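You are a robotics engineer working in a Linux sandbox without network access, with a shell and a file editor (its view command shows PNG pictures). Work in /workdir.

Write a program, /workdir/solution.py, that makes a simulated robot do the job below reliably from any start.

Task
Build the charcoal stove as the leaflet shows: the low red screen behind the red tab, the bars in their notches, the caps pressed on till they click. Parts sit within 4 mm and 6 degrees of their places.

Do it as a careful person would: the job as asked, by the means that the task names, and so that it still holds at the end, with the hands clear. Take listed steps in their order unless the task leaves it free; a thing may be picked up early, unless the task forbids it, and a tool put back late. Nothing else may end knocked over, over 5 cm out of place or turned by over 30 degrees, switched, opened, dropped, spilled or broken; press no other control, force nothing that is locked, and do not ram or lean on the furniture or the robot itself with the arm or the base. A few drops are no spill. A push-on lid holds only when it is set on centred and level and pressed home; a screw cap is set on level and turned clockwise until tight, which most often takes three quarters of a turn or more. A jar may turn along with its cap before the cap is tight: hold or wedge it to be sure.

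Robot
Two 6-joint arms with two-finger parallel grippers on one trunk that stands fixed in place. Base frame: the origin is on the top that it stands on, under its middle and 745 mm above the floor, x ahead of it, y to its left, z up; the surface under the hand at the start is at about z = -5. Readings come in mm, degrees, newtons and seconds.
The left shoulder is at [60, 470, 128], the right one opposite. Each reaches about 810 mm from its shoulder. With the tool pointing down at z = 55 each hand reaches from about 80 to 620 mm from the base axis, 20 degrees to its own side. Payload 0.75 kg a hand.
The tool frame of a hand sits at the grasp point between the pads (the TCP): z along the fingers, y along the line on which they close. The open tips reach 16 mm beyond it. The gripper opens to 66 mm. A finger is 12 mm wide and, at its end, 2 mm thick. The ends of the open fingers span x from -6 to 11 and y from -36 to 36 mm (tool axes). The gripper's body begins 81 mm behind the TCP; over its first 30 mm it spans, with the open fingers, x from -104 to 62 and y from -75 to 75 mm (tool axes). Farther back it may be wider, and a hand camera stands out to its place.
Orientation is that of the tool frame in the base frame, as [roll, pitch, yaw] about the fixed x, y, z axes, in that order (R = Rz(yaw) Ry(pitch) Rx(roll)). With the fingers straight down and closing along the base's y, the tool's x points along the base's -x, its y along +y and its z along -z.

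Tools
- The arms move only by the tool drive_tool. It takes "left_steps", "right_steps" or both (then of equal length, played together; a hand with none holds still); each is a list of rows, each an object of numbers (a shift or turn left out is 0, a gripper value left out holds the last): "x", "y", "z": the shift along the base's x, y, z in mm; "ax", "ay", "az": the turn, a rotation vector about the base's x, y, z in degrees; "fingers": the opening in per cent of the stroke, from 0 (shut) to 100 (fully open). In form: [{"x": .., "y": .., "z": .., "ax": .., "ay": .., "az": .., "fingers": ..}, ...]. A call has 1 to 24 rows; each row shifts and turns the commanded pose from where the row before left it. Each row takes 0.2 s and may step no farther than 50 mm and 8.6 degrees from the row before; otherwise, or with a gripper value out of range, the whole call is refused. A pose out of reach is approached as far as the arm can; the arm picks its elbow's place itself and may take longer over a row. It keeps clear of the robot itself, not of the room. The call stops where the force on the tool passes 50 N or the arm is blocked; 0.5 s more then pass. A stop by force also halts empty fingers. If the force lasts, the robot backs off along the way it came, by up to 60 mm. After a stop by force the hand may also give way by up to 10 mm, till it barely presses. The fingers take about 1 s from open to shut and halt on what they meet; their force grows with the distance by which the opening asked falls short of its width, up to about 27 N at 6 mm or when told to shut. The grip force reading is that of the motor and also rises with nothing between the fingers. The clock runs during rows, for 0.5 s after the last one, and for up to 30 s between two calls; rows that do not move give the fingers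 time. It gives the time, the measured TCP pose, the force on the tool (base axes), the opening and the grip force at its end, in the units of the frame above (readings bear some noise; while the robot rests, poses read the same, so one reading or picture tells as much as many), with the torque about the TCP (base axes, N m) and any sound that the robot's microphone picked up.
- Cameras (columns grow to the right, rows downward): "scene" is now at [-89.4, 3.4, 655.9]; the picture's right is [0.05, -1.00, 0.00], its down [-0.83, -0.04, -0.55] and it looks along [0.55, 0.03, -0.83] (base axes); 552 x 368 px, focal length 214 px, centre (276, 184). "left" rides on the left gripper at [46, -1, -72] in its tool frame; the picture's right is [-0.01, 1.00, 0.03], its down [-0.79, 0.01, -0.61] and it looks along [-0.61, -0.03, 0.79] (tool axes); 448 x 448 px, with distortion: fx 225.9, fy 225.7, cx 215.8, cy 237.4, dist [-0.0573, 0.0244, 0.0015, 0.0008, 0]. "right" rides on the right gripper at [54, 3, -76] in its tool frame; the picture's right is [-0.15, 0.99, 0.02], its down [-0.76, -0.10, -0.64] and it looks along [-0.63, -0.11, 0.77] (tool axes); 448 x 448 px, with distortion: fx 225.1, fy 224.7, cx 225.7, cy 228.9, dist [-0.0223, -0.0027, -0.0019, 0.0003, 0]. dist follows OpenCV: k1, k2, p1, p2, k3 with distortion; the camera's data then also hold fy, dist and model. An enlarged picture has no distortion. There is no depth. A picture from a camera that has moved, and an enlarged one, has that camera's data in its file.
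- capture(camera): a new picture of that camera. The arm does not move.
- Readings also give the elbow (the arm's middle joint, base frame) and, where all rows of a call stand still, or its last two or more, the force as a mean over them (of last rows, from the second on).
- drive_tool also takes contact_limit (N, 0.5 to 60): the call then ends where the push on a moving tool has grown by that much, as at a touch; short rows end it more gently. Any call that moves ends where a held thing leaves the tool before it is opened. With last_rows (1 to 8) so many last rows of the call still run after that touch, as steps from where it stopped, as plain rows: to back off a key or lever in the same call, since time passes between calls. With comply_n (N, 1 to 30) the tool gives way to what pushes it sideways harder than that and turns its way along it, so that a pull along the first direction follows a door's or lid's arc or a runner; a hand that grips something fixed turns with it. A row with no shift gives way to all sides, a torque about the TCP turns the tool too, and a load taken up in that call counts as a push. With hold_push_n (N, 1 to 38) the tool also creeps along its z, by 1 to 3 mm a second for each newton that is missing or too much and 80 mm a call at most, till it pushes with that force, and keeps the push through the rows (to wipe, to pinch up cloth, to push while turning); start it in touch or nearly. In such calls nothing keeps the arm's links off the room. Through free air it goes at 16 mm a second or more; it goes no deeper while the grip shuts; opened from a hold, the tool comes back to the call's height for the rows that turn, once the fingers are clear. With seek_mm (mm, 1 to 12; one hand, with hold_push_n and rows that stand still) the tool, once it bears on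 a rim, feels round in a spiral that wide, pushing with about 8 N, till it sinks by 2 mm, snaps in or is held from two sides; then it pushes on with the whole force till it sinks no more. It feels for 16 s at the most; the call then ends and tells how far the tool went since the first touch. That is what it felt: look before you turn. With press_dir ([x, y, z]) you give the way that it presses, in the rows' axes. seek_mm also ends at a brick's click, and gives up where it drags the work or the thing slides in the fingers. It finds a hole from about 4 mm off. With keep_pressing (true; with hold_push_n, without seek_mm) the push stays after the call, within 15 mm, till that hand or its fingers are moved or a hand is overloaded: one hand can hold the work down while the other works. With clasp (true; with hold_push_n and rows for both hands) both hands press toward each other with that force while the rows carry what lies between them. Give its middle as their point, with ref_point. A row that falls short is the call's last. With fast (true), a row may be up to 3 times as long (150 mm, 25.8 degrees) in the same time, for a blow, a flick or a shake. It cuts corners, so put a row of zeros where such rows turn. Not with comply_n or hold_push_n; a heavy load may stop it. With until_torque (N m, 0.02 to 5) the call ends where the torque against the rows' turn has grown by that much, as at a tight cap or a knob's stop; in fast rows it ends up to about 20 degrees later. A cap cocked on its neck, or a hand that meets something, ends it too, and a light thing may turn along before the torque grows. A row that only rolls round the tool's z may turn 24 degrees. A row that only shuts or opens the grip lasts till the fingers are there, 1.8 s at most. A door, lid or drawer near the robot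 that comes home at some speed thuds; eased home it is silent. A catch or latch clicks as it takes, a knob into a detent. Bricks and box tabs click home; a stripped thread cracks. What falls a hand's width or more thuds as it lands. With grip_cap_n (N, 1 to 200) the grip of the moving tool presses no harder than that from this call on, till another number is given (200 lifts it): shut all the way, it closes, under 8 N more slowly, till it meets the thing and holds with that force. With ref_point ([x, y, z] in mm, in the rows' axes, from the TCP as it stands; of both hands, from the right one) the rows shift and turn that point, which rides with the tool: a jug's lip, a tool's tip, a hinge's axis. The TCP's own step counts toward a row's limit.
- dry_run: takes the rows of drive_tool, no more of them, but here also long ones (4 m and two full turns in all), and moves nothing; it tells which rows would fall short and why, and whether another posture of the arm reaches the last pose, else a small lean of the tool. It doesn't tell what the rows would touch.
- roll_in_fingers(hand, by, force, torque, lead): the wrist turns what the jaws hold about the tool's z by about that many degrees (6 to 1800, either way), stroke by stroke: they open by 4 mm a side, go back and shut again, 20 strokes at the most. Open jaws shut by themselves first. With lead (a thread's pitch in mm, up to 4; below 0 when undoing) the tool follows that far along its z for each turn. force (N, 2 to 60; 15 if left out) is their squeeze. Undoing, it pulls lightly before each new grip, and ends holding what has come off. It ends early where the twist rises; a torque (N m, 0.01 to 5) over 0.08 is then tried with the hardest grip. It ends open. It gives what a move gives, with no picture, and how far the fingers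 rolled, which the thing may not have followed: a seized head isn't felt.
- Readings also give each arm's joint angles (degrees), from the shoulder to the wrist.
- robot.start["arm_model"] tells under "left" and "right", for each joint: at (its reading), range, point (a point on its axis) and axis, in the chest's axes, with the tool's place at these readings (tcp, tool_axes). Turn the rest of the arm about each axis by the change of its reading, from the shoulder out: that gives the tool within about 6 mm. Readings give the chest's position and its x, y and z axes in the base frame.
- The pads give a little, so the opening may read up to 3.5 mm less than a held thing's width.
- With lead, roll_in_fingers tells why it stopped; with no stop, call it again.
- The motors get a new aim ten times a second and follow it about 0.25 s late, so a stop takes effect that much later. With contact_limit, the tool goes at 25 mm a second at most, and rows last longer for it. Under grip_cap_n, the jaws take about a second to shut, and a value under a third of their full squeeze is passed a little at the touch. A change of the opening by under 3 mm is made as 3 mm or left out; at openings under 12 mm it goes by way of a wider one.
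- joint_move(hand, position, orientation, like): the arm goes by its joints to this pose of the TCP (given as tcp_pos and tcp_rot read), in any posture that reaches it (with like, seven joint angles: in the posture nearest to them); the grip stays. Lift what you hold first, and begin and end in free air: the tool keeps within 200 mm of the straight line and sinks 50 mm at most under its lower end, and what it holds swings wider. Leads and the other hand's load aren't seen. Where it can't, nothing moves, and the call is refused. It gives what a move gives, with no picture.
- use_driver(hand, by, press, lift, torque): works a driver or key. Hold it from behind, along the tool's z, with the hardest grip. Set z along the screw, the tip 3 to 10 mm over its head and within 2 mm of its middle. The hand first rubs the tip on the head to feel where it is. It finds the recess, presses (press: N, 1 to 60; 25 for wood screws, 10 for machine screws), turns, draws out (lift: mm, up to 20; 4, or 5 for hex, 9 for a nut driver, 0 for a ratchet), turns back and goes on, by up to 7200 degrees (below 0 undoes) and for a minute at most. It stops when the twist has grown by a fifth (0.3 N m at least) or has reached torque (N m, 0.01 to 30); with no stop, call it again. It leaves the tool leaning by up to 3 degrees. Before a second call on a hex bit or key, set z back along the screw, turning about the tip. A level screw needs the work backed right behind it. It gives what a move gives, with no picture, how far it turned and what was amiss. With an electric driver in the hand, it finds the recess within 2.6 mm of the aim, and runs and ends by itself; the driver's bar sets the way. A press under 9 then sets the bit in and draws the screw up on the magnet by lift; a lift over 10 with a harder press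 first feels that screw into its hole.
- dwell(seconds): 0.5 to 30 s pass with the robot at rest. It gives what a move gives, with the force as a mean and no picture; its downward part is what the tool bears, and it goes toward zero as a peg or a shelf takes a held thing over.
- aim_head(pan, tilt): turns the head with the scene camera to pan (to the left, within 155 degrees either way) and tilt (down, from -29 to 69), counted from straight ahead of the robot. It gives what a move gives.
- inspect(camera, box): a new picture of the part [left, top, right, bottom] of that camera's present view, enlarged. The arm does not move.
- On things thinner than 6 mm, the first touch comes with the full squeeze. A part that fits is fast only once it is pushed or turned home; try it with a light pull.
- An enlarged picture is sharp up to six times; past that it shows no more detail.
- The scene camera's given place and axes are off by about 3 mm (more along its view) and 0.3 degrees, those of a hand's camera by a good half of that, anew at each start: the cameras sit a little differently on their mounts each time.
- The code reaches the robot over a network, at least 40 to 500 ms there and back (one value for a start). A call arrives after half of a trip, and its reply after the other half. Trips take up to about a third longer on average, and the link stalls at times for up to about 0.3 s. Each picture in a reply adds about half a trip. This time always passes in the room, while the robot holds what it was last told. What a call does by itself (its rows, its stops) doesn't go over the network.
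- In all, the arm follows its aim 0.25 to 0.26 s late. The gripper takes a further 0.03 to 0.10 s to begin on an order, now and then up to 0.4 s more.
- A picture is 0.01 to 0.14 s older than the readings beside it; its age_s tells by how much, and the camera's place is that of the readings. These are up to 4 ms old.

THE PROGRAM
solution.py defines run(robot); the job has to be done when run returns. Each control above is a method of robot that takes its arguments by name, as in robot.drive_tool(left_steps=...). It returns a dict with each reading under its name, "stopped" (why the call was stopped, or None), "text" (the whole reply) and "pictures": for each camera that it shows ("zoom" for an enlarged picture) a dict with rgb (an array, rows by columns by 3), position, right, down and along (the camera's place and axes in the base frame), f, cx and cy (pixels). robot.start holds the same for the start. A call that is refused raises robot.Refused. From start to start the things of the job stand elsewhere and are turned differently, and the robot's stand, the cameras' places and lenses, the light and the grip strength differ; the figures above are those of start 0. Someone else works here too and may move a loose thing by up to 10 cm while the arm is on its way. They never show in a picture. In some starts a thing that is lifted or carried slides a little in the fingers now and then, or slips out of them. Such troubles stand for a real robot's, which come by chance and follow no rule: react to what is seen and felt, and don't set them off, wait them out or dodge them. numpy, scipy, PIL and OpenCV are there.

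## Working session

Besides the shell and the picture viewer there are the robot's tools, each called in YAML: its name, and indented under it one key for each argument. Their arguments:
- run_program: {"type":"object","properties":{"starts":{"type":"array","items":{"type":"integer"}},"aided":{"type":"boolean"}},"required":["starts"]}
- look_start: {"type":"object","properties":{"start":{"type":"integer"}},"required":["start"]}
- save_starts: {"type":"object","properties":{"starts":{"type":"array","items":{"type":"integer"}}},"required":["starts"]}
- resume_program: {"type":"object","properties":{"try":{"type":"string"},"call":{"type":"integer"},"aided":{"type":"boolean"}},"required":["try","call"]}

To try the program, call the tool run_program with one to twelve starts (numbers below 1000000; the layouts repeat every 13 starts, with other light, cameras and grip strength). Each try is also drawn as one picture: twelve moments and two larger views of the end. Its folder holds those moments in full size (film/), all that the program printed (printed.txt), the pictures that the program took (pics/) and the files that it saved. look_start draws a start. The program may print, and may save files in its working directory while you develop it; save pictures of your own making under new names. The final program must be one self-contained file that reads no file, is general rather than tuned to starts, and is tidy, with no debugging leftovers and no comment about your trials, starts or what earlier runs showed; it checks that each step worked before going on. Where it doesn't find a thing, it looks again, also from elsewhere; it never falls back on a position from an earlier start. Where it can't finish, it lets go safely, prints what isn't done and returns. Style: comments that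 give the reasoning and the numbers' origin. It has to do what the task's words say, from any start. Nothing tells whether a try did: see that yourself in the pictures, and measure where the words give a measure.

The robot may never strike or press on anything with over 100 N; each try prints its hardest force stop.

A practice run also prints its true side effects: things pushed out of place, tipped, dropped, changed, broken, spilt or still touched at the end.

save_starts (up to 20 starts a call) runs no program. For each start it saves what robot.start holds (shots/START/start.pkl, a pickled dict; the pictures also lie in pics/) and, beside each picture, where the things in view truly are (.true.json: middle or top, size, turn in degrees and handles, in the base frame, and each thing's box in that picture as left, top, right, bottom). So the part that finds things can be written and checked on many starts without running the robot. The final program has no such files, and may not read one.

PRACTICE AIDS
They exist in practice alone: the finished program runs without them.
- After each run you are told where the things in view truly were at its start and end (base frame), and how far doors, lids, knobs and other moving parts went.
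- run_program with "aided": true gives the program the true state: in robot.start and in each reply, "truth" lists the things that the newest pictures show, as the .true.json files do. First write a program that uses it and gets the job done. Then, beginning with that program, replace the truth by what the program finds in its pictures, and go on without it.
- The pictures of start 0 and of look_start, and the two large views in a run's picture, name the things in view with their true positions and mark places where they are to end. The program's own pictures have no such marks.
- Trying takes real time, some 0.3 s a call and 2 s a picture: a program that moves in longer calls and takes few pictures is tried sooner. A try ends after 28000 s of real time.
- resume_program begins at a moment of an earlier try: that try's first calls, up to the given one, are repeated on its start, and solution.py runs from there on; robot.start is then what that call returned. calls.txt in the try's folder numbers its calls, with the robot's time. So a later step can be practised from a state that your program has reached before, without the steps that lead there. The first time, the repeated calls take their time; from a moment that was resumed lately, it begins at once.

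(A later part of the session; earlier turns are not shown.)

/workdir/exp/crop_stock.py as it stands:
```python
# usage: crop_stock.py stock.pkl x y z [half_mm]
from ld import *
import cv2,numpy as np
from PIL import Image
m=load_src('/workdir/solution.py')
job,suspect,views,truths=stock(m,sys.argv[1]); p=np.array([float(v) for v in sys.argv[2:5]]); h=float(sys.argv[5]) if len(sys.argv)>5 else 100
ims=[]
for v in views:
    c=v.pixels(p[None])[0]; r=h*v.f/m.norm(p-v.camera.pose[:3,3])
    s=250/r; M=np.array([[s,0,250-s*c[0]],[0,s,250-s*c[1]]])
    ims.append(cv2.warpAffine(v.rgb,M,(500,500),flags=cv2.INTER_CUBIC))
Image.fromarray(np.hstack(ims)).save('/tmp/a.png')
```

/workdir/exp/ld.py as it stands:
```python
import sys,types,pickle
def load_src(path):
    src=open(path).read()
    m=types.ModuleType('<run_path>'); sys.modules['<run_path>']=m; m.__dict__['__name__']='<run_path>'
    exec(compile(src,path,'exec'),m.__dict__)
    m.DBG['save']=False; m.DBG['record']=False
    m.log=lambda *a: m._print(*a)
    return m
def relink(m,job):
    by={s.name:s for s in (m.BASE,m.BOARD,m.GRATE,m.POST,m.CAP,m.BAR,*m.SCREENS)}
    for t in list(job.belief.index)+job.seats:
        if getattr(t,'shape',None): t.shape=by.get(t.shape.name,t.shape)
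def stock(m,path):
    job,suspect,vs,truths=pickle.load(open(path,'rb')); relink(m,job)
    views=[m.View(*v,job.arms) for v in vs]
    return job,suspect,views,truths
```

run_program:
  starts: [38,39,40,41,42,43,44,45,46,47,48,49]
  aided: true

```text
start 38: the program ran to its end; ended at 1321 s after 790 calls; force stops 0; side effects: none; picture: runs/026_start38/film.png
truly, at the start (base frame, mm): coal grate middle [258.0, 300.0, 17.0], turned 73.0 degrees; coal grate middle [266.0, 456.0, 17.0], turned -152.0 degrees; low screen middle [431.0, 461.0, 34.0], turned -97.0 degrees; notched screen middle [466.0, 457.0, 55.0], turned -97.0 degrees; notched screen middle [503.0, 452.0, 55.0], turned -97.0 degrees; tall screen middle [540.0, 447.0, 55.0], turned -97.0 degrees; grooved post middle [436.0, -95.0, 69.0], turned -93.0 degrees; grooved post middle [433.0, -153.0, 69.0], turned 87.0 degrees; grooved post middle [429.0, -211.0, 69.0], turned 87.0 degrees; grooved post middle [426.0, -269.0, 69.0], turned 91.0 degrees; pot bar middle [208.0, -170.0, 22.0], turned 87.0 degrees; pot bar middle [256.0, -176.0, 22.0], turned 80.0 degrees; pot bar middle [299.0, -160.0, 22.0], turned -95.0 degrees; post cap middle [363.0, -91.0, 16.0], turned 59.0 degrees; post cap middle [377.0, -132.0, 16.0], turned -105.0 degrees; post cap middle [356.0, -193.0, 16.0], turned -47.0 degrees
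truly, at the end (base frame, mm): coal grate middle [385.0, 54.0, 34.0], turned -97.0 degrees; coal grate middle [396.0, 133.0, 34.0], turned 83.0 degrees; low screen middle [297.0, 105.0, 60.0], turned 83.0 degrees; notched screen middle [402.0, 188.0, 81.0], turned 173.0 degrees; notched screen middle [377.0, 0.0, 81.0], turned -7.0 degrees; tall screen middle [483.0, 83.0, 81.0], turned -97.0 degrees; grooved post middle [471.0, -12.0, 76.0], turned -7.0 degrees; grooved post middle [285.0, 12.0, 76.0], turned 83.0 degrees; grooved post middle [309.0, 199.0, 76.0], turned 173.0 degrees; grooved post middle [495.0, 175.0, 76.0], turned 173.0 degrees; pot bar middle [375.0, -5.0, 29.0], turned 23.0 degrees; pot bar middle [437.0, 87.0, 122.0], turned 83.0 degrees; pot bar middle [390.0, 94.0, 122.0], turned -97.0 degrees; post cap middle [363.0, -91.0, 16.0], turned 59.0 degrees; post cap middle [377.0, -132.0, 16.0], turned -105.0 degrees; post cap middle [356.0, -193.0, 16.0], turned -47.0 degrees
Setback: the grate is not where it was
Setback: injected drop
Setback: injected drop
Setback: no bar is within reach
Setback: no bar is within reach
Setback: no bar is within reach
Setback: no bar is within reach
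Not done: front bar, back left cap, back right cap, front left cap, front right cap

start 39: the program ran to its end; ended at 1417 s after 1003 calls; force stops 0; side effects: none; picture: runs/026_start39/film.png
truly, at the start (base frame, mm): coal grate middle [310.0, 311.0, 15.0], turned 82.0 degrees; coal grate middle [321.0, 451.0, 15.0], turned 56.0 degrees; low screen middle [478.0, 376.0, 34.0], turned 86.0 degrees; notched screen middle [516.0, 374.0, 57.0], turned -94.0 degrees; notched screen middle [600.0, 367.0, 57.0], turned -94.0 degrees; tall screen middle [558.0, 370.0, 57.0], turned -94.0 degrees; grooved post middle [388.0, -165.0, 72.0], turned 81.0 degrees; grooved post middle [377.0, -229.0, 72.0], turned 81.0 degrees; grooved post middle [367.0, -293.0, 72.0], turned 81.0 degrees; grooved post middle [357.0, -357.0, 72.0], turned -6.0 degrees; pot bar middle [127.0, -221.0, 20.0], turned 81.0 degrees; pot bar middle [170.0, -224.0, 20.0], turned 76.0 degrees; pot bar middle [225.0, -231.0, 20.0], turned 80.0 degrees; post cap middle [313.0, -172.0, 14.0], turned -133.0 degrees; post cap middle [295.0, -235.0, 14.0], turned -114.0 degrees; post cap middle [297.0, -282.0, 14.0], turned 138.0 degrees
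truly, at the end (base frame, mm): coal grate middle [350.0, 40.0, 34.0], turned 88.0 degrees; coal grate middle [353.0, 127.0, 34.0], turned 88.0 degrees; low screen middle [248.0, 88.0, 63.0], turned 88.0 degrees; notched screen middle [348.0, -20.0, 87.0], turned -3.0 degrees; notched screen middle [355.0, 187.0, 87.0], turned 178.0 degrees; tall screen middle [456.0, 81.0, 87.0], turned -92.0 degrees; grooved post middle [452.0, -24.0, 81.0], turned 178.0 degrees; grooved post middle [244.0, -17.0, 81.0], turned 88.0 degrees; grooved post middle [251.0, 192.0, 81.0], turned 87.0 degrees; grooved post middle [459.0, 185.0, 81.0], turned -1.0 degrees; pot bar middle [300.0, 88.0, 132.0], turned -92.0 degrees; pot bar middle [351.0, 85.0, 132.0], turned -92.0 degrees; pot bar middle [404.0, 82.0, 132.0], turned -92.0 degrees; post cap middle [459.0, 185.0, 147.0], turned 30.0 degrees; post cap middle [244.0, -17.0, 147.0], turned -47.0 degrees; post cap middle [452.0, -24.0, 147.0], turned 36.0 degrees
Setback: injected drop
Setback: injected drop
Setback: injected drop
Setback: injected drop
Setback: injected drop
Setback: injected drop
The stove is built.

start 40: the program ran to its end; ended at 1684 s after 1109 calls; force stops 0; side effects: none; picture: runs/026_start40/film.png
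truly, at the start (base frame, mm): coal grate middle [151.0, 332.0, 13.0], turned 96.0 degrees; coal grate middle [280.0, 465.0, 13.0], turned -96.0 degrees; low screen middle [433.0, 465.0, 31.0], turned 73.0 degrees; notched screen middle [547.0, 431.0, 54.0], turned -107.0 degrees; notched screen middle [508.0, 442.0, 54.0], turned -107.0 degrees; tall screen middle [469.0, 454.0, 54.0], turned -107.0 degrees; grooved post middle [377.0, -118.0, 69.0], turned 86.0 degrees; grooved post middle [373.0, -181.0, 69.0], turned 85.0 degrees; grooved post middle [369.0, -244.0, 69.0], turned 86.0 degrees; grooved post middle [365.0, -307.0, 69.0], turned 86.0 degrees; pot bar middle [130.0, -197.0, 18.0], turned 86.0 degrees; pot bar middle [176.0, -200.0, 18.0], turned 96.0 degrees; pot bar middle [235.0, -197.0, 18.0], turned 90.0 degrees; post cap middle [268.0, -139.0, 12.0], turned 48.0 degrees; post cap middle [299.0, -194.0, 12.0], turned 38.0 degrees; post cap middle [277.0, -243.0, 12.0], turned 47.0 degrees
truly, at the end (base frame, mm): coal grate middle [353.0, 142.0, 31.0], turned 93.0 degrees; coal grate middle [357.0, 58.0, 31.0], turned -87.0 degrees; low screen middle [253.0, 95.0, 60.0], turned -87.0 degrees; notched screen middle [350.0, 200.0, 83.0], turned -177.0 degrees; notched screen middle [359.0, -3.0, 83.0], turned 3.0 degrees; tall screen middle [457.0, 104.0, 83.0], turned -87.0 degrees; grooved post middle [451.0, 205.0, 77.0], turned 93.0 degrees; grooved post middle [258.0, -8.0, 77.0], turned 93.0 degrees; grooved post middle [461.0, 3.0, 77.0], turned 3.0 degrees; grooved post middle [248.0, 195.0, 77.0], turned -178.0 degrees; pot bar middle [405.0, 102.0, 127.0], turned 93.0 degrees; pot bar middle [355.0, 99.0, 127.0], turned 93.0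 degrees; pot bar middle [303.0, 98.0, 127.0], turned -87.0 degrees; post cap middle [451.0, 206.0, 141.0], turned -116.0 degrees; post cap middle [461.0, 3.0, 141.0], turned -64.0 degrees; post cap middle [248.0, 195.0, 141.0], turned -10.0 degrees
Setback: injected drop
Setback: injected drop
Setback: injected drop
Setback: injected drop
Setback: injected drop
Setback: the fingers do not get round the cap
Setback: the fingers do not get round the cap
Setback: the fingers do not get round the cap
The stove is built.

start 41: the program ran to its end; ended at 1395 s after 1003 calls; force stops 0; side effects: none; picture: runs/026_start41/film.png
truly, at the start (base frame, mm): coal grate middle [275.0, 460.0, 15.0], turned 91.0 degrees; coal grate middle [221.0, 632.0, 15.0], turned -77.0 degrees; low screen middle [427.0, 553.0, 34.0], turned 112.0 degrees; notched screen middle [464.0, 567.0, 58.0], turned -68.0 degrees; notched screen middle [503.0, 583.0, 58.0], turned -68.0 degrees; tall screen middle [542.0, 599.0, 58.0], turned -68.0 degrees; grooved post middle [505.0, 47.0, 73.0], turned 178.0 degrees; grooved post middle [505.0, -19.0, 73.0], turned -84.0 degrees; grooved post middle [505.0, -84.0, 73.0], turned 90.0 degrees; grooved post middle [506.0, -150.0, 73.0], turned 90.0 degrees; pot bar middle [253.0, -36.0, 20.0], turned 90.0 degrees; pot bar middle [296.0, -42.0, 20.0], turned 99.0 degrees; pot bar middle [364.0, -27.0, 20.0], turned 96.0 degrees; post cap middle [435.0, 34.0, 14.0], turned -47.0 degrees; post cap middle [440.0, -31.0, 14.0], turned 167.0 degrees; post cap middle [409.0, -87.0, 14.0], turned 130.0 degrees
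truly, at the end (base frame, mm): coal grate middle [365.0, 292.0, 34.0], turned 91.0 degrees; coal grate middle [365.0, 204.0, 34.0], turned -89.0 degrees; low screen middle [259.0, 247.0, 64.0], turned 91.0 degrees; notched screen middle [367.0, 141.0, 88.0], turned 1.0 degrees; notched screen middle [363.0, 354.0, 88.0], turned -179.0 degrees; tall screen middle [471.0, 249.0, 88.0], turned -89.0 degrees; grooved post middle [472.0, 143.0, 82.0], turned 90.0 degrees; grooved post middle [261.0, 140.0, 82.0], turned 1.0 degrees; grooved post middle [257.0, 352.0, 82.0], turned -179.0 degrees; grooved post middle [469.0, 355.0, 82.0], turned -179.0 degrees; pot bar middle [418.0, 247.0, 134.0], turned 91.0 degrees; pot bar middle [364.0, 247.0, 134.0], turned -89.0 degrees; pot bar middle [311.0, 246.0, 134.0], turned 91.0 degrees; post cap middle [469.0, 355.0, 149.0], turned -65.0 degrees; post cap middle [261.0, 140.0, 149.0], turned 170.0 degrees; post cap middle [257.0, 352.0, 149.0], turned -150.0 degrees
Setback: injected drop
Setback: injected drop
Setback: injected drop
Setback: injected drop
Setback: injected drop
Setback: injected drop
Setback: injected drop
Setback: injected drop
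The stove is built.

start 42: the program ran to its end; ended at 1511 s after 1017 calls; force stops 0; side effects: none; picture: runs/026_start42/film.png
truly, at the start (base frame, mm): coal grate middle [278.0, 310.0, 14.0], turned 100.0 degrees; coal grate middle [253.0, 511.0, 14.0], turned -13.0 degrees; low screen middle [447.0, 458.0, 32.0], turned 90.0 degrees; notched screen middle [567.0, 457.0, 55.0], turned -90.0 degrees; notched screen middle [485.0, 458.0, 55.0], turned -90.0 degrees; tall screen middle [526.0, 457.0, 55.0], turned -90.0 degrees; grooved post middle [482.0, -81.0, 70.0], turned -173.0 degrees; grooved post middle [488.0, -144.0, 70.0], turned -85.0 degrees; grooved post middle [494.0, -207.0, 70.0], turned 0.0 degrees; grooved post middle [500.0, -270.0, 70.0], turned 96.0 degrees; pot bar middle [248.0, -173.0, 19.0], turned 102.0 degrees; pot bar middle [299.0, -205.0, 19.0], turned 103.0 degrees; pot bar middle [346.0, -180.0, 19.0], turned 92.0 degrees; post cap middle [413.0, -77.0, 13.0], turned -43.0 degrees; post cap middle [414.0, -144.0, 13.0], turned -141.0 degrees; post cap middle [417.0, -230.0, 13.0], turned -54.0 degrees
truly, at the end (base frame, mm): coal grate middle [352.0, 153.0, 32.0], turned 92.0 degrees; coal grate middle [357.0, 69.0, 32.0], turned -88.0 degrees; low screen middle [252.0, 109.0, 61.0], turned 92.0 degrees; notched screen middle [352.0, 215.0, 84.0], turned -178.0 degrees; notched screen middle [357.0, 10.0, 84.0], turned 2.0 degrees; tall screen middle [458.0, 115.0, 84.0], turned -88.0 degrees; grooved post middle [255.0, 6.0, 78.0], turned -88.0 degrees; grooved post middle [249.0, 211.0, 78.0], turned 2.0 degrees; grooved post middle [460.0, 12.0, 78.0], turned -88.0 degrees; grooved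 post middle [454.0, 217.0, 78.0], turned -178.0 degrees; pot bar middle [152.0, -146.0, 0.0], turned 85.0 degrees; pot bar middle [354.0, 111.0, 129.0], turned 91.0 degrees; pot bar middle [406.0, 112.0, 129.0], turned -89.0 degrees; post cap middle [414.0, -76.0, 13.0], turned -43.0 degrees; post cap middle [415.0, -143.0, 13.0], turned -142.0 degrees; post cap middle [417.0, -229.0, 13.0], turned -54.0 degrees
Setback: injected drop
Setback: the grate is not where it was
Trying again: the post does not go in
Trying again: the post does not go in
Setback: the post had to be put back
Setback: injected drop
Setback: injected drop
Setback: injected drop
Setback: no bar is within reach
Setback: no bar is within reach
Setback: no bar is within reach
Setback: no bar is within reach
Not done: front bar, back left cap, back right cap, front left cap, front right cap

start 43: the program ran to its end; ended at 1721 s after 960 calls; force stops 0; side effects: stove cap was dropped, not set down; stove cap was dropped, not set down; stove cap was dropped, not set down; stove cap was dropped, not set down; picture: runs/026_start43/film.png
truly, at the start (base frame, mm): coal grate middle [360.0, 498.0, 20.0], turned -177.0 degrees; coal grate middle [231.0, 622.0, 20.0], turned 100.0 degrees; low screen middle [474.0, 578.0, 39.0], turned 71.0 degrees; notched screen middle [511.0, 565.0, 63.0], turned -109.0 degrees; notched screen middle [592.0, 538.0, 63.0], turned -109.0 degrees; tall screen middle [552.0, 552.0, 63.0], turned -109.0 degrees; grooved post middle [461.0, 28.0, 78.0], turned 86.0 degrees; grooved post middle [457.0, -38.0, 78.0], turned -179.0 degrees; grooved post middle [453.0, -104.0, 78.0], turned 86.0 degrees; grooved post middle [449.0, -170.0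, 78.0], turned 86.0 degrees; pot bar middle [201.0, -55.0, 25.0], turned 86.0 degrees; pot bar middle [251.0, -44.0, 25.0], turned -91.0 degrees; pot bar middle [289.0, -75.0, 25.0], turned 89.0 degrees; post cap middle [387.0, 9.0, 19.0], turned 31.0 degrees; post cap middle [352.0, -43.0, 19.0], turned -141.0 degrees; post cap middle [361.0, -118.0, 19.0], turned 79.0 degrees
truly, at the end (base frame, mm): 
Setback: injected drop
Setback: the grate is not where it was
Setback: injected drop
Setback: injected drop
Setback: injected drop
Setback: injected drop
Setback: injected drop
Setback: injected drop
Setback: no cap is within reach
Setback: no cap is within reach
Setback: no cap is within reach
Setback: no cap is within reach
Not done: front left cap, front right cap

start 44: the program ran to its end; ended at 332 s after 240 calls; force stops 0; side effects: stove grate was dropped, not set down; picture: runs/026_start44/film.png
truly, at the start (base frame, mm): coal grate middle [67.0, 190.0, 18.0], turned -96.0 degrees; coal grate middle [179.0, 331.0, 18.0], turned 90.0 degrees; low screen middle [457.0, 431.0, 36.0], turned 89.0 degrees; notched screen middle [494.0, 430.0, 58.0], turned -91.0 degrees; notched screen middle [534.0, 429.0, 58.0], turned -91.0 degrees; tall screen middle [574.0, 428.0, 58.0], turned -91.0 degrees; grooved post middle [511.0, -82.0, 73.0], turned 102.0 degrees; grooved post middle [524.0, -142.0, 73.0], turned 102.0 degrees; grooved post middle [536.0, -203.0, 73.0], turned 102.0 degrees; grooved post middle [549.0, -264.0, 73.0], turned 102.0 degrees; pot bar middle [300.0, -196.0, 23.0], turned 106.0 degrees; pot bar middle [340.0, -196.0, 23.0], turned 101.0 degrees; pot bar middle [390.0, -208.0, 23.0], turned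 97.0 degrees; post cap middle [434.0, -103.0, 17.0], turned 70.0 degrees; post cap middle [425.0, -140.0, 17.0], turned 102.0 degrees; post cap middle [442.0, -229.0, 17.0], turned 63.0 degrees
truly, at the end (base frame, mm): coal grate middle [375.0, 56.0, 36.0], turned 95.0 degrees; coal grate middle [356.0, 154.0, 38.0], turned 94.0 degrees; low screen middle [457.0, 431.0, 36.0], turned 89.0 degrees; notched screen middle [494.0, 430.0, 58.0], turned -91.0 degrees; notched screen middle [534.0, 429.0, 58.0], turned -91.0 degrees; tall screen middle [574.0, 428.0, 58.0], turned -91.0 degrees; grooved post middle [511.0, -82.0, 73.0], turned 102.0 degrees; grooved post middle [524.0, -142.0, 73.0], turned 102.0 degrees; grooved post middle [536.0, -203.0, 73.0], turned 102.0 degrees; grooved post middle [549.0, -264.0, 73.0], turned 102.0 degrees; pot bar middle [300.0, -196.0, 23.0], turned 106.0 degrees; pot bar middle [340.0, -196.0, 23.0], turned 101.0 degrees; pot bar middle [390.0, -208.0, 23.0], turned 97.0 degrees; post cap middle [434.0, -103.0, 17.0], turned 70.0 degrees; post cap middle [425.0, -140.0, 17.0], turned 102.0 degrees; post cap middle [442.0, -229.0, 17.0], turned 63.0 degrees
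Setback: the grate is not where it was
Setback: injected drop
Setback: no grate is within reach
Setback: no grate is within reach
Setback: no grate is within reach
Setback: no grate is within reach
Not done: left grate, back left post, back right post, front left post, front right post, back tall screen, right notched screen, left notched screen, front low screen, back bar, middle bar, front bar, back left cap, back right cap, front left cap, front right cap

start 45: the program ran to its end; ended at 1673 s after 1022 calls; force stops 0; side effects: stove cap was dropped, not set down; picture: runs/026_start45/film.png
truly, at the start (base frame, mm): coal grate middle [320.0, 417.0, 12.0], turned -101.0 degrees; coal grate middle [333.0, 572.0, 12.0], turned 100.0 degrees; low screen middle [511.0, 494.0, 30.0], turned 79.0 degrees; notched screen middle [549.0, 487.0, 53.0], turned -101.0 degrees; notched screen middle [629.0, 471.0, 53.0], turned -101.0 degrees; tall screen middle [589.0, 479.0, 53.0], turned -101.0 degrees; grooved post middle [423.0, -47.0, 68.0], turned 82.0 degrees; grooved post middle [414.0, -110.0, 68.0], turned 82.0 degrees; grooved post middle [405.0, -173.0, 68.0], turned 82.0 degrees; grooved post middle [396.0, -236.0, 68.0], turned 82.0 degrees; pot bar middle [168.0, -106.0, 17.0], turned -98.0 degrees; pot bar middle [219.0, -93.0, 17.0], turned 79.0 degrees; pot bar middle [266.0, -104.0, 17.0], turned 84.0 degrees; post cap middle [348.0, -47.0, 10.0], turned -56.0 degrees; post cap middle [350.0, -96.0, 10.0], turned 152.0 degrees; post cap middle [333.0, -138.0, 10.0], turned 153.0 degrees
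truly, at the end (base frame, mm): coal grate middle [385.0, 203.0, 30.0], turned -97.0 degrees; coal grate middle [372.0, 119.0, 30.0], turned 83.0 degrees; low screen middle [277.0, 175.0, 59.0], turned -97.0 degrees; notched screen middle [366.0, 60.0, 82.0], turned -7.0 degrees; notched screen middle [391.0, 263.0, 82.0], turned -7.0 degrees; tall screen middle [481.0, 149.0, 82.0], turned 83.0 degrees; grooved post middle [264.0, 73.0, 76.0], turned 82.0 degrees; grooved post middle [468.0, 46.0, 76.0], turned -7.0 degrees; grooved post middle [290.0, 276.0, 76.0], turned 83.0 degrees; grooved post middle [493.0, 250.0, 76.0], turned 83.0 degrees; pot bar middle [429.0, 155.0, 126.0], turned -97.0 degrees; pot bar middle [379.0, 161.0, 126.0], turned 83.0 degrees; pot bar middle [327.0, 167.0, 126.0], turned 83.0 degrees; post cap middle [468.0, 46.0, 141.0], turned -103.0 degrees; post cap middle [493.0, 250.0, 141.0], turned -31.0 degrees; post cap middle [290.0, 276.0, 141.0], turned -68.0 degrees
Setback: injected drop
Setback: injected drop
Setback: injected drop
Setback: injected drop
Setback: injected drop
Setback: injected drop
Setback: injected drop
Setback: no cap is within reach
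Setback: no cap is within reach
Setback: no cap is within reach
Setback: no cap is within reach
Not done: front right cap

start 46: the program ran to its end; ended at 1300 s after 766 calls; force stops 0; side effects: none; picture: runs/026_start46/film.png
truly, at the start (base frame, mm): coal grate middle [13.0, 282.0, 10.0], turned -101.0 degrees; coal grate middle [229.0, 321.0, 10.0], turned -5.0 degrees; low screen middle [332.0, 487.0, 29.0], turned 72.0 degrees; notched screen middle [368.0, 475.0, 52.0], turned -108.0 degrees; notched screen middle [446.0, 449.0, 52.0], turned -108.0 degrees; tall screen middle [407.0, 462.0, 52.0], turned -108.0 degrees; grooved post middle [431.0, -114.0, 66.0], turned 5.0 degrees; grooved post middle [442.0, -176.0, 66.0], turned 100.0 degrees; grooved post middle [453.0, -239.0, 66.0], turned 105.0 degrees; grooved post middle [465.0, -301.0, 66.0], turned 100.0 degrees; pot bar middle [208.0, -251.0, 15.0], turned 100.0 degrees; pot bar middle [257.0, -254.0, 15.0], turned 100.0 degrees; pot bar middle [299.0, -235.0, 15.0], turned 100.0 degrees; post cap middle [363.0, -141.0, 9.0], turned 93.0 degrees; post cap middle [349.0, -196.0, 9.0], turned -152.0 degrees; post cap middle [353.0, -286.0, 9.0], turned -80.0 degrees
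truly, at the end (base frame, mm): coal grate middle [304.0, 49.0, 29.0], turned 105.0 degrees; coal grate middle [282.0, 133.0, 29.0], turned 105.0 degrees; low screen middle [195.0, 63.0, 57.0], turned -75.0 degrees; notched screen middle [321.0, -8.0, 80.0], turned 16.0 degrees; notched screen middle [266.0, 190.0, 80.0], turned -164.0 degrees; tall screen middle [393.0, 118.0, 80.0], turned -75.0 degrees; grooved post middle [222.0, -35.0, 75.0], turned 105.0 degrees; grooved post middle [365.0, 217.0, 75.0], turned 16.0 degrees; grooved post middle [419.0, 19.0, 75.0], turned 105.0 degrees; grooved post middle [167.0, 162.0, 75.0], turned 16.0 degrees; pot bar middle [291.0, -59.0, -3.0], turned 22.0 degrees; pot bar middle [294.0, 91.0, 125.0], turned -75.0 degrees; pot bar middle [343.0, 104.0, 125.0], turned -75.0 degrees; post cap middle [363.0, -141.0, 9.0], turned 93.0 degrees; post cap middle [349.0, -196.0, 9.0], turned -152.0 degrees; post cap middle [353.0, -286.0, 9.0], turned -80.0 degrees
Setback: the grate is not where it was
Setback: injected drop
Setback: injected drop
Setback: injected drop
Setback: no bar is within reach
Setback: no bar is within reach
Setback: no bar is within reach
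Setback: no bar is within reach
Not done: front bar, back left cap, back right cap, front left cap, front right cap

start 47: the program ran to its end; ended at 1358 s after 876 calls; force stops 0; side effects: stove bar was dropped, not set down; picture: runs/026_start47/film.png
truly, at the start (base frame, mm): coal grate middle [310.0, 285.0, 18.0], turned -86.0 degrees; coal grate middle [279.0, 465.0, 18.0], turned -21.0 degrees; low screen middle [463.0, 395.0, 37.0], turned 107.0 degrees; notched screen middle [500.0, 406.0, 60.0], turned -73.0 degrees; notched screen middle [579.0, 430.0, 60.0], turned -73.0 degrees; tall screen middle [539.0, 418.0, 60.0], turned -73.0 degrees; grooved post middle [442.0, -118.0, 75.0], turned 92.0 degrees; grooved post middle [444.0, -182.0, 75.0], turned 92.0 degrees; grooved post middle [446.0, -246.0, 75.0], turned 176.0 degrees; grooved post middle [447.0, -310.0, 75.0], turned 96.0 degrees; pot bar middle [194.0, -244.0, 23.0], turned 96.0 degrees; pot bar middle [240.0, -230.0, 23.0], turned 97.0 degrees; pot bar middle [287.0, -234.0, 23.0], turned 97.0 degrees; post cap middle [381.0, -121.0, 17.0], turned 145.0 degrees; post cap middle [357.0, -160.0, 17.0], turned 103.0 degrees; post cap middle [359.0, -223.0, 17.0], turned 19.0 degrees
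truly, at the end (base frame, mm): coal grate middle [363.0, 55.0, 37.0], turned 92.0 degrees; coal grate middle [360.0, 143.0, 37.0], turned -88.0 degrees; low screen middle [258.0, 95.0, 66.0], turned 91.0 degrees; notched screen middle [365.0, -5.0, 89.0], turned -178.0 degrees; notched screen middle [359.0, 204.0, 89.0], turned -178.0 degrees; tall screen middle [464.0, 103.0, 89.0], turned -89.0 degrees; grooved post middle [260.0, -8.0, 83.0], turned 92.0 degrees; grooved post middle [255.0, 200.0, 83.0], turned -179.0 degrees; grooved post middle [468.0, -2.0, 83.0], turned 92.0 degrees; grooved post middle [461.0, 206.0, 83.0], turned 92.0 degrees; pot bar middle [218.0, -200.0, 23.0], turned 95.0 degrees; pot bar middle [240.0, -230.0, 23.0], turned 97.0 degrees; pot bar middle [413.0, 98.0, 134.0], turned -88.0 degrees; post cap middle [381.0, -121.0, 17.0], turned 145.0 degrees; post cap middle [357.0, -160.0, 17.0], turned 103.0 degrees; post cap middle [359.0, -223.0, 17.0], turned 19.0 degrees
Setback: injected drop
Setback: stopped in row 4 (left hand): the held thing left the tool; the commanded pose is now the measured one
Setback: injected drop
Setback: injected drop
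Setback: injected drop
Setback: stopped in row 4 (left hand): the held thing left the tool; the commanded pose is now the measured one
Setback: stopped in row 3 (left hand): the held thing left the tool; the commanded pose is now the measured one
Setback: no bar is within reach
Setback: no bar is within reach
Setback: no bar is within reach
Setback: no bar is within reach
Not done: middle bar, front bar, back left cap, back right cap, front left cap, front right cap

start 48: the program ran to its end; ended at 1572 s after 1099 calls; force stops 0; side effects: none; picture: runs/026_start48/film.png
truly, at the start (base frame, mm): coal grate middle [336.0, 225.0, 11.0], turned -99.0 degrees; coal grate middle [317.0, 418.0, 11.0], turned 5.0 degrees; low screen middle [468.0, 354.0, 29.0], turned 78.0 degrees; notched screen middle [506.0, 347.0, 52.0], turned -102.0 degrees; notched screen middle [586.0, 330.0, 52.0], turned -102.0 degrees; tall screen middle [546.0, 338.0, 52.0], turned -102.0 degrees; grooved post middle [462.0, -197.0, 67.0], turned 86.0 degrees; grooved post middle [458.0, -261.0, 67.0], turned 2.0 degrees; grooved post middle [455.0, -324.0, 67.0], turned 90.0 degrees; grooved post middle [451.0, -387.0, 67.0], turned 87.0 degrees; pot bar middle [224.0, -281.0, 16.0], turned 88.0 degrees; pot bar middle [275.0, -280.0, 16.0], turned 95.0 degrees; pot bar middle [311.0, -292.0, 16.0], turned 99.0 degrees; post cap middle [381.0, -198.0, 10.0], turned 176.0 degrees; post cap middle [394.0, -249.0, 10.0], turned -134.0 degrees; post cap middle [370.0, -313.0, 10.0], turned 174.0 degrees
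truly, at the end (base frame, mm): coal grate middle [369.0, 64.0, 29.0], turned -90.0 degrees; coal grate middle [370.0, -20.0, 29.0], turned 89.0 degrees; low screen middle [268.0, 24.0, 58.0], turned 90.0 degrees; notched screen middle [368.0, -79.0, 81.0], turned 179.0 degrees; notched screen middle [370.0, 125.0, 81.0], turned -1.0 degrees; tall screen middle [471.0, 22.0, 81.0], turned -91.0 degrees; grooved post middle [266.0, -79.0, 76.0], turned 89.0 degrees; grooved post middle [473.0, 124.0, 76.0], turned 179.0 degrees; grooved post middle [268.0, 126.0, 76.0], turned 89.0 degrees; grooved post middle [471.0, -81.0, 76.0], turned 89.0 degrees; pot bar middle [420.0, 22.0, 126.0], turned -91.0 degrees; pot bar middle [317.0, 21.0, 126.0], turned 90.0 degrees; pot bar middle [369.0, 23.0, 126.0], turned 89.0 degrees; post cap middle [471.0, -81.0, 140.0], turned 155.0 degrees; post cap middle [268.0, 126.0, 140.0], turned -74.0 degrees; post cap middle [473.0, 124.0, 140.0], turned -38.0 degrees
Setback: injected drop
Setback: injected drop
Setback: stopped in row 5 (right hand): the held thing left the tool; the commanded pose is now the measured one
Setback: injected drop
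Setback: injected drop
Setback: injected drop
Setback: injected drop
The stove is built.

start 49: the program ran to its end; ended at 1623 s after 1120 calls; force stops 0; side effects: none; picture: runs/026_start49/film.png
truly, at the start (base frame, mm): coal grate middle [252.0, 383.0, 18.0], turned -116.0 degrees; coal grate middle [268.0, 533.0, 18.0], turned 165.0 degrees; low screen middle [442.0, 507.0, 35.0], turned -101.0 degrees; notched screen middle [553.0, 495.0, 56.0], turned -101.0 degrees; notched screen middle [515.0, 502.0, 56.0], turned -101.0 degrees; tall screen middle [478.0, 509.0, 56.0], turned -101.0 degrees; grooved post middle [470.0, -46.0, 70.0], turned 93.0 degrees; grooved post middle [473.0, -105.0, 70.0], turned -87.0 degrees; grooved post middle [476.0, -164.0, 70.0], turned 93.0 degrees; grooved post middle [480.0, -223.0, 70.0], turned 93.0 degrees; pot bar middle [253.0, -156.0, 22.0], turned 93.0 degrees; pot bar middle [290.0, -145.0, 22.0], turned 93.0 degrees; pot bar middle [337.0, -156.0, 22.0], turned 100.0 degrees; post cap middle [426.0, -66.0, 17.0], turned -54.0 degrees; post cap middle [386.0, -116.0, 17.0], turned -148.0 degrees; post cap middle [395.0, -185.0, 17.0], turned 138.0 degrees
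truly, at the end (base frame, mm): coal grate middle [371.0, 216.0, 35.0], turned -90.0 degrees; coal grate middle [373.0, 135.0, 35.0], turned 90.0 degrees; low screen middle [275.0, 175.0, 62.0], turned 90.0 degrees; notched screen middle [370.0, 80.0, 83.0], turned -180.0 degrees; notched screen middle [371.0, 271.0, 83.0], turned 0.0 degrees; tall screen middle [468.0, 177.0, 83.0], turned 90.0 degrees; grooved post middle [275.0, 79.0, 78.0], turned -180.0 degrees; grooved post middle [275.0, 271.0, 78.0], turned 0.0 degrees; grooved post middle [467.0, 80.0, 78.0], turned -90.0 degrees; grooved post middle [467.0, 272.0, 78.0], turned -180.0 degrees; pot bar middle [419.0, 177.0, 125.0], turned 90.0 degrees; pot bar middle [371.0, 176.0, 125.0], turned 90.0 degrees; pot bar middle [324.0, 176.0, 125.0], turned 90.0 degrees; post cap middle [275.0, 79.0, 138.0], turned -10.0 degrees; post cap middle [467.0, 272.0, 138.0], turned -47.0 degrees; post cap middle [467.0, 80.0, 138.0], turned 176.0 degrees
Setback: injected drop
Setback: injected drop
Setback: injected drop
Setback: injected drop
Setback: the bar is not where it was
Setback: injected drop
Setback: injected drop
Setback: injected drop
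Setback: injected drop
The stove is built.
```

```bash
cd /workdir; cp -r src src_v3
cd runs; for s in 38 42 43 44 45 46 47; do echo == $s $(ls 026_start$s | grep stock | sort -V | tail -4 | tr '\n' ' '); grep "INJECT\|hunted\|STOP" 026_start$s/log.txt | tail -2 | cut -c1-150; done; cd ../exp; sed -i 's/ims.append(cv2.warpAffine(v.rgb,M,(500,500),flags=cv2.INTER_CUBIC))/ims.append(cv2.warpAffine(v.rgb,M,(500,500),flags=cv2.INTER_CUBIC)[80:420])/' crop_stock.py
```

```text
== 38 stock592.pkl stock714.pkl stock770.pkl stock790.pkl
[595] hunted bar [380.4 -0.7 22.7] [-0. -0.4 0.9] est-true [2.2 1. -1.2] yaw -0.2 tilt 24.4/157
[608] INJECT bar 1 [148.7 0.8 6.]
== 42 stock897.pkl stock977.pkl stock997.pkl stock1017.pkl
[872] INJECT bar 8 [308.8 -88.9 231.2]
[900] hunted bar [371.3 -121.9 9.3] [-0. -0. 1.] est-true [2.3 -0.2 0.4] yaw -0.6 tilt 2.3/178
== 43 stock860.pkl stock920.pkl stock940.pkl stock960.pkl
[834] INJECT cap 14 [228.3 -17.5 190.7]
[863] hunted cap [267.3 -42.7 9.4] [-0. 0. 1.] est-true [-84.8 0.3 -1.6] yaw -32.7 tilt 0.6/0
== 44 stock177.pkl stock200.pkl stock220.pkl stock240.pkl
[152] INJECT grate 15 [371.4 135.9 66.6]
[180] hunted grate [357.7 152.9 18.] [-0. 0. 1.] est-true [1.6 -1. -1.] yaw -0.3 tilt 0.3/0
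== 45 stock959.pkl stock982.pkl stock1002.pkl stock1022.pkl
[933] INJECT cap 12 [275.8 40.1 174.5]
[962] hunted cap [295.9 20.3 11.5] [0.1 0.8 -0.5] est-true [-171.4 -19.2 -133.5] yaw -23.9 tilt 121.6/0
== 46 stock675.pkl stock726.pkl stock746.pkl stock766.pkl
[649] INJECT bar 10 [269.8 -162.4 141.]
[678] hunted bar [286.3 -200. 8.5] [-0. -0. 1.] est-true [0.1 -1.3 0.6] yaw 0.0 tilt 3.0/92
== 47 stock784.pkl stock836.pkl stock856.pkl stock876.pkl
[759] STOP 1211.6 stopped in row 3 (left hand): the held thing left the tool; the commanded pose is now the measured one
[787] hunted bar [113.7 0.4 -1.7] [0.2 -0. 1.] est-true [-2.2 1.3 -0.6] yaw -0.0 tilt 10.9/0
```

```bash
cd /workdir/runs; awk -F'[][]' '$2>=900 && $2<=957' 026_start42/log.txt | grep -v "candidate\|stock" | cut -c1-165 | tail -n +4
```

```text
[900] plan middle bar -> way station right [371. -122. 9.] 2 [0. 0. 7.1] -22 4.4
[902] mv r n=23 [109.7 225. -326.1] err [-2.6 -2.1 -0.9] [-0. 0.3 -0.4] F [-8. -6. 0.] w 66.0
[903] fit#190 bar right q=0.98 zz=5.8
[903] seen [-0.3 0.4 -0.8 0.8 0.6 0.1] est-true [2.5 0.1 -0.4] yaw -0.5 tilt 3.2/178
[905] mv r n=3 [0.4 9.2 -14.7] err [-1. -0.2 0.5] [0.2 0.2 0.2] F [1. 0. 4.] w 26.0
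[906] mv r n=3 [-0.2 8.5 -18.7] err [-1. -1. -0.5] [-0.2 0.2 0.] F [-5. -5. 2.] w 26.0
[907] grip 12.0 12.3 29.4 [0.4 1.2 0.3 -0.3 0.1 0.1]
[908] mv rT n=3 [0. 0. 20.] err [-0.5 0.1 -0.9] [0.1 -0. -0.] F [1. 0. -10.] w 12.0
[908] ROUTE 25 3 33
[910] mv r n=33 [-250.6 242.6 -13.2] err [-0.7 -1.2 1.6] [0.5 -0.2 -0.3] F [2. 19. -6.] w 12.0
[913] fit#191 base scene+left+right q=0.94 zz=0.8
[913] fit#192 bar scene+left+right q=0.94 zz=6.1
[913] inhand [-0.1 0. -0.7 0.2 0.2 0.8] [0.3 0.1 0.3 0.3 0.2 0.2] misfit [-1.4 -0.9 21.8 1.3 -0.7 19.4] est-true [3.9 1.1 -2.1] yaw -0.3 tilt 0.7/179
[914] mv rT n=3 [0. 1. -12.5] err [0.5 0.5 -0.2] [0.5 -0. -0.1] F [-0. -8. -0.] w 12.0
[917] fit#193 base scene+left+right q=0.91 zz=0.3
[917] fit#194 bar scene+left+right q=0.97 zz=1.7
[917] inhand [-0.2 -0.1 0.2 0.1 0.2 0.1] [0.3 0.1 0.3 0.3 0.2 0.2] misfit [0.3 0.5 9.5 0.4 0.5 6.6] est-true [4.3 0.4 -1.7] yaw 0.0 tilt 0.7/179
[918] mv rT n=3 [-0.4 -0.2 -9.] err [-0.8 0.5 0.7] [0.5 -0.1 -0.] F [1. 2. 2.] w 12.0
[920] mv r n=3 [-0.2 -0.1 29.4] err [-2.2 -0.7 0.2] [0.4 -0.1 0.1] F [-0. 3. -6.] w 25.9
[923] fit#195 bar scene+left+right q=0.96 zz=4.6
[923] placed 0.96 [-0.6 1. 0.5 -0.3 1.1 -3.5] False est-true [3.4 0.9 -1.2] yaw 0.1 tilt 1.7/180
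[923] plan middle bar -> middle bar left [119. 121. -6.] 0 [0. 0. 6.] 0 0.0
[926] mv r n=40 [146.3 -482.4 341.9] err [3.1 0.5 1.8] [0.1 0.1 -0.5] F [4. -4. 6.] w 25.9
[929] mv l n=28 [-154.3 -242.1 -334.1] err [-2.5 2.7 3.2] [-0.3 -0.2 -0.7] F [0. -2. 4.] w 65.9
[930] fit#196 bar left q=0.95 zz=12.2
[930] seen [0.9 -0. -1.2 1.4 -0.5 -0.2] est-true [3.2 0.1 -0.9] yaw -0.2 tilt 1.5/180
[932] mv l n=3 [2. -3. -17.1] err [0.9 0.6 2.6] [-0.5 0.1 0.2] F [0. -2. 3.] w 25.9
[933] mv l n=4 [-0.4 -0.8 -22.6] err [0.1 1.9 1.7] [-0.3 0.2 -0.1] F [0. -2. 3.] w 25.9
[934] mv l n=4 [-0.1 -1.9 -1.7] err [0.1 0.4 1.1] [-0.3 0.1 -0.1] F [-0. -1. 9.] w 25.9
[935] grip 12.0 12.3 30.1 [0.3 -6.9 -1.3 0.1 -0.2 0.7]
[936] mv lT n=3 [0. -0. 16.] err [-0.2 1.3 -0.8] [-0. -0.2 0.1] F [0. 0. -10.] w 12.0
[937] mv l n=19 [246.2 -10.1 144.2] err [2.3 0.9 -0.9] [0.1 0. -0.] F [1. -1. 2.] w 12.0
[940] fit#197 base+notched screen+notched screen scene+left+right q=0.89 zz=17.3
[940] fit#198 bar scene+left+right q=0.99 zz=4.3
[940] inhand [-0.6 -0.1 1.6 1.6 -0.5 0.3] [0.3 0.1 0.3 0.3 0.1 0.2] misfit [2.3 1.5 32. 3.7 1.6 29.7] est-true [3.9 -0.1 0.1] yaw -0.1 tilt 1.6/179
[941] mv l n=2 [-2.6 -1.4 -12.6] err [2.7 -0.1 -2.7] [0.4 -0.1 -0.] F [-0. -0. 2.] w 12.0
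[942] mv l n=5 [-2.7 0.1 2.7] err [-0.1 -2.6 0.4] [-0. -0.2 -0.] F [1. -2. 2.] w 12.0
[943] mv l n=4 [0.1 2.6 -0.4] err [-0.9 -0.1 -3.1] [0.4 0.3 0.1] F [3. -5. 1.] w 12.0
[944] mv l n=5 [0.9 0.1 3.1] err [0.8 -0.5 1.9] [0.1 0.1 0.1] F [2. -2. 1.] w 12.0
[945] mv lT n=7 [-0.8 0.6 -20.9] err [0.2 -0.5 1.5] [-0.2 -0.3 -0.2] F [1. -1. 2.] w 12.0
[948] fit#199 base+notched screen+notched screen scene+left+right q=0.90 zz=2.0
[948] fit#200 bar scene+left+right q=0.93 zz=2.3
[948] inhand [-0.3 0.2 0.2 0.4 0. -0.1] [0.2 0.1 0.3 0.3 0.1 0.2] misfit [0.7 -0.3 0.2 -0.4 -0.4 1.4] est-true [4.1 0.1 0.] yaw 0.3 tilt 0.7/178
[949] mv lT n=1 [0. 0.3 -1.8] err [0.1 0.5 1.4] [-0. -0.2 -0.4] F [-8. 10. -4.] w 12.0
[951] mv l n=3 [1.1 0.6 33.1] err [1.6 0.2 -0.3] [-0.2 0. 0.] F [0. -0. -6.] w 25.9
[954] fit#201 bar scene+left+right q=0.92 zz=1.7
[954] placed 0.92 [0.7 0.4 -0.1 -0.6 0.3 0.4] False est-true [3.8 0.8 -0.7] yaw 0.3 tilt 2.0/180
[954] PRINT Setback: no bar is within reach
[956] mv l n=24 [-89.6 250.5 203.5] err [0.8 0.3 1.9] [-0.2 -0.4 0.] F [5. 1. 5.] w 25.9
```

```bash
cd /workdir/runs; for s in 38 42 46 47; do echo == $s; grep "stock bar\|hunted bar\|plan.*bar\|INJECT bar\|STOP" 026_start$s/log.txt | awk -F'[][]' '$2>450' | cut -c1-105 | uniq -f1 | grep -v "stock bar.* 0\.[6-9][0-9]* 0.0 \|stock bar.* 1.0 0.0" | head -12; done; grep "stock bar" 026_start42/log.txt | tail -3 | cut -c1-105;  grep "stock bar" 026_start46/log.txt | tail -3 | cut -c1-105; grep "stock bar" 026_start47/log.txt | tail -3 | cut -c1-105
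```

```text
== 38
[532] plan back bar -> way station right [210. -169. 15.] 2 [0. 0. 6.] 0 0.0
[548] INJECT bar 1 [149.6 -0. 5.3]
[554] plan back bar -> back bar left [150. -1. -3.] 0 [0. 0. 6.] 0 2.95
[566] INJECT bar 18 [425.5 100.9 168.]
[595] hunted bar [380.4 -0.7 22.7] [-0. -0.4 0.9] est-true [2.2 1. -1.2] yaw -0.2 tilt 24.4/157
[595] plan back bar -> way station right [259. -175. 14.] 2 [0. 0. 6.] 0 0.0
[608] INJECT bar 1 [148.7 0.8 6.]
[614] plan back bar -> back bar left [149. -2. -3.] 0 [0. 0. 6.6] -12 3.13
[640] plan middle bar -> way station right [301. -160. 14.] 2 [0. 0. 6.] 0 0.0
[665] plan middle bar -> middle bar left [148. 1. -3.] 0 [0. 0. 6.] 0 0.59
== 42
[723] plan back bar -> way station right [251. -173. 13.] 2 [0. 0. 6.] 0 0.16
[735] INJECT bar 12 [195.7 -74.1 173.2]
[764] hunted bar [151.8 -145.6 -6.2] [0.2 -0. 1.] est-true [1. 0.2 -0.2] yaw 0.3 tilt 11.3/0
[764] plan back bar -> way station right [351. -180. 12.] 4 [0. 0. 6.6] -12 2.07
[773] INJECT bar 1 [345.9 -162.8 88.]
[802] hunted bar [350.3 -180.6 12.9] [-0.1 -0. 1.] est-true [2.9 0.3 -0.] yaw 0.5 tilt 2.9/0
[802] plan back bar -> way station right [350. -181. 13.] 2 [0. 0. 6.6] 12 2.18
[825] plan back bar -> back bar left [90. 87. -6.] 0 [0. 0. 6.] 0 0.81
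[861] plan middle bar -> way station right [303. -205. 12.] 4 [0. 0. 6.6] 12 2.16
[872] INJECT bar 8 [308.8 -88.9 231.2]
[900] hunted bar [371.3 -121.9 9.3] [-0. -0. 1.] est-true [2.3 -0.2 0.4] yaw -0.6 tilt 2.3/178
[900] plan middle bar -> way station right [371. -122. 9.] 2 [0. 0. 7.1] -22 4.4
== 46
[533] plan back bar -> back bar right [208. -253. 10.] 2 [0. 0. 7.9] 38 8.25
[546] INJECT bar 15 [257. -204.4 307.8]
[572] stock bar [258.9 -255.5 10.6] 1683 0.59 0.93 est-true [-0.3 -1.5 1.7] yaw 0.0 tilt 2.1/0
[575] hunted bar [290.7 -61.2 -8.4] [-0. 0. 1.] est-true [-0.3 -2.2 0.7] yaw 0.5 tilt 0.0/90
[575] plan back bar -> back bar right [299. -236. 10.] 2 [0. 0. 7.9] 38 8.79
[584] INJECT bar 2 [302.8 -256.6 82.1]
[613] hunted bar [297.9 -237.2 10.5] [-0. -0. 1.] est-true [-0.2 -1.2 1.6] yaw -0.3 tilt 1.2/0
[613] plan back bar -> back bar right [298. -237. 10.] 2 [0. 0. 7.9] -38 9.16
[640] plan middle bar -> middle bar right [259. -256. 11.] 2 [0. 0. 7.5] 30 3.72
[649] INJECT bar 10 [269.8 -162.4 141.]
[678] hunted bar [286.3 -200. 8.5] [-0. -0. 1.] est-true [0.1 -1.3 0.6] yaw 0.0 tilt 3.0/92
[678] plan middle bar -> middle bar right [286. -200. 8.] 2 [0. 0. 7.5] 30 4.03
== 47
[600] plan back bar -> way station right [193. -243. 17.] 2 [0. 0. 6.6] -12 0.57
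[613] INJECT bar 7 [221.8 -127.7 170.1]
[642] hunted bar [216.8 -198.4 17.3] [0. 0. 1.] est-true [-1.1 1.6 0.5] yaw -0.5 tilt 0.6/0
[642] plan back bar -> way station right [287. -232. 16.] 2 [0. 0. 6.] 0 0.31
[651] INJECT bar 6 [200.3 -212.5 279.6]
[680] hunted bar [266.5 -218. 16.6] [-0.1 -0. 1.] est-true [-0.8 0.9 -0.2] yaw -0.1 tilt 3.3/0
[680] plan back bar -> way station right [267. -218. 17.] 2 [0. 0. 6.6] 12 0.59
[706] plan back bar -> back bar left [115. -2. -2.] 0 [0. 0. 6.6] -12 0.94
[720] STOP 1154.2 stopped in row 4 (left hand): the held thing left the tool; the commanded pose is now t
[746] stock bar [237.8 -228.3 17.] 1472 0.58 0.91 est-true [-2. 1.7 0.2] yaw 0.1 tilt 1.7/0
[749] hunted bar [112.3 0.6 -1.9] [0.2 -0. 1.] est-true [-2.5 1.5 -0.9] yaw -0.1 tilt 11.3/0
[749] plan back bar -> back bar left [112. 1. -2.] 0 [0. 0. 6.6] -12 2.72
[1017] stock bar [151.8 -145.6 -6.5] 1697 0.97 0.0 est-true [1. 0.2 -0.5] yaw 0.3 tilt 11.3/0
[1017] stock bar [409.2 112. 122.1] 1659 0.92 0.0 est-true [3.1 -0. -0.7] yaw 0.4 tilt 0.1/0
[1017] stock bar [357.6 111.4 122.1] 1695 0.87 0.0 est-true [3.6 0.4 -0.8] yaw 0.3 tilt 0.1/180
[766] stock bar [290.7 -61.2 -8.4] 1011 0.93 0.0 est-true [-0.3 -2.2 0.7] yaw 0.5 tilt 0.0/90
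[766] stock bar [342.4 102.1 119.5] 1523 0.97 0.0 est-true [-0.6 -1.9 0.6] yaw 0.5 tilt 0.1/0
[766] stock bar [293.6 88.9 119.7] 1742 0.87 0.0 est-true [-0.4 -2.1 0.8] yaw 0.2 tilt 0.1/90
[876] stock bar [237.8 -228.3 16.4] 1678 0.92 0.0 est-true [-2. 1.7 -0.4] yaw 0.1 tilt 1.7/0
[876] stock bar [216.8 -198.4 16.4] 1755 0.94 0.0 est-true [-1.1 1.6 -0.4] yaw -0.5 tilt 0.6/0
[876] stock bar [412.4 99.8 126.4] 1522 0.88 0.0 est-true [-0.6 1.8 -1.4] yaw -0.4 tilt 0.1/0
```

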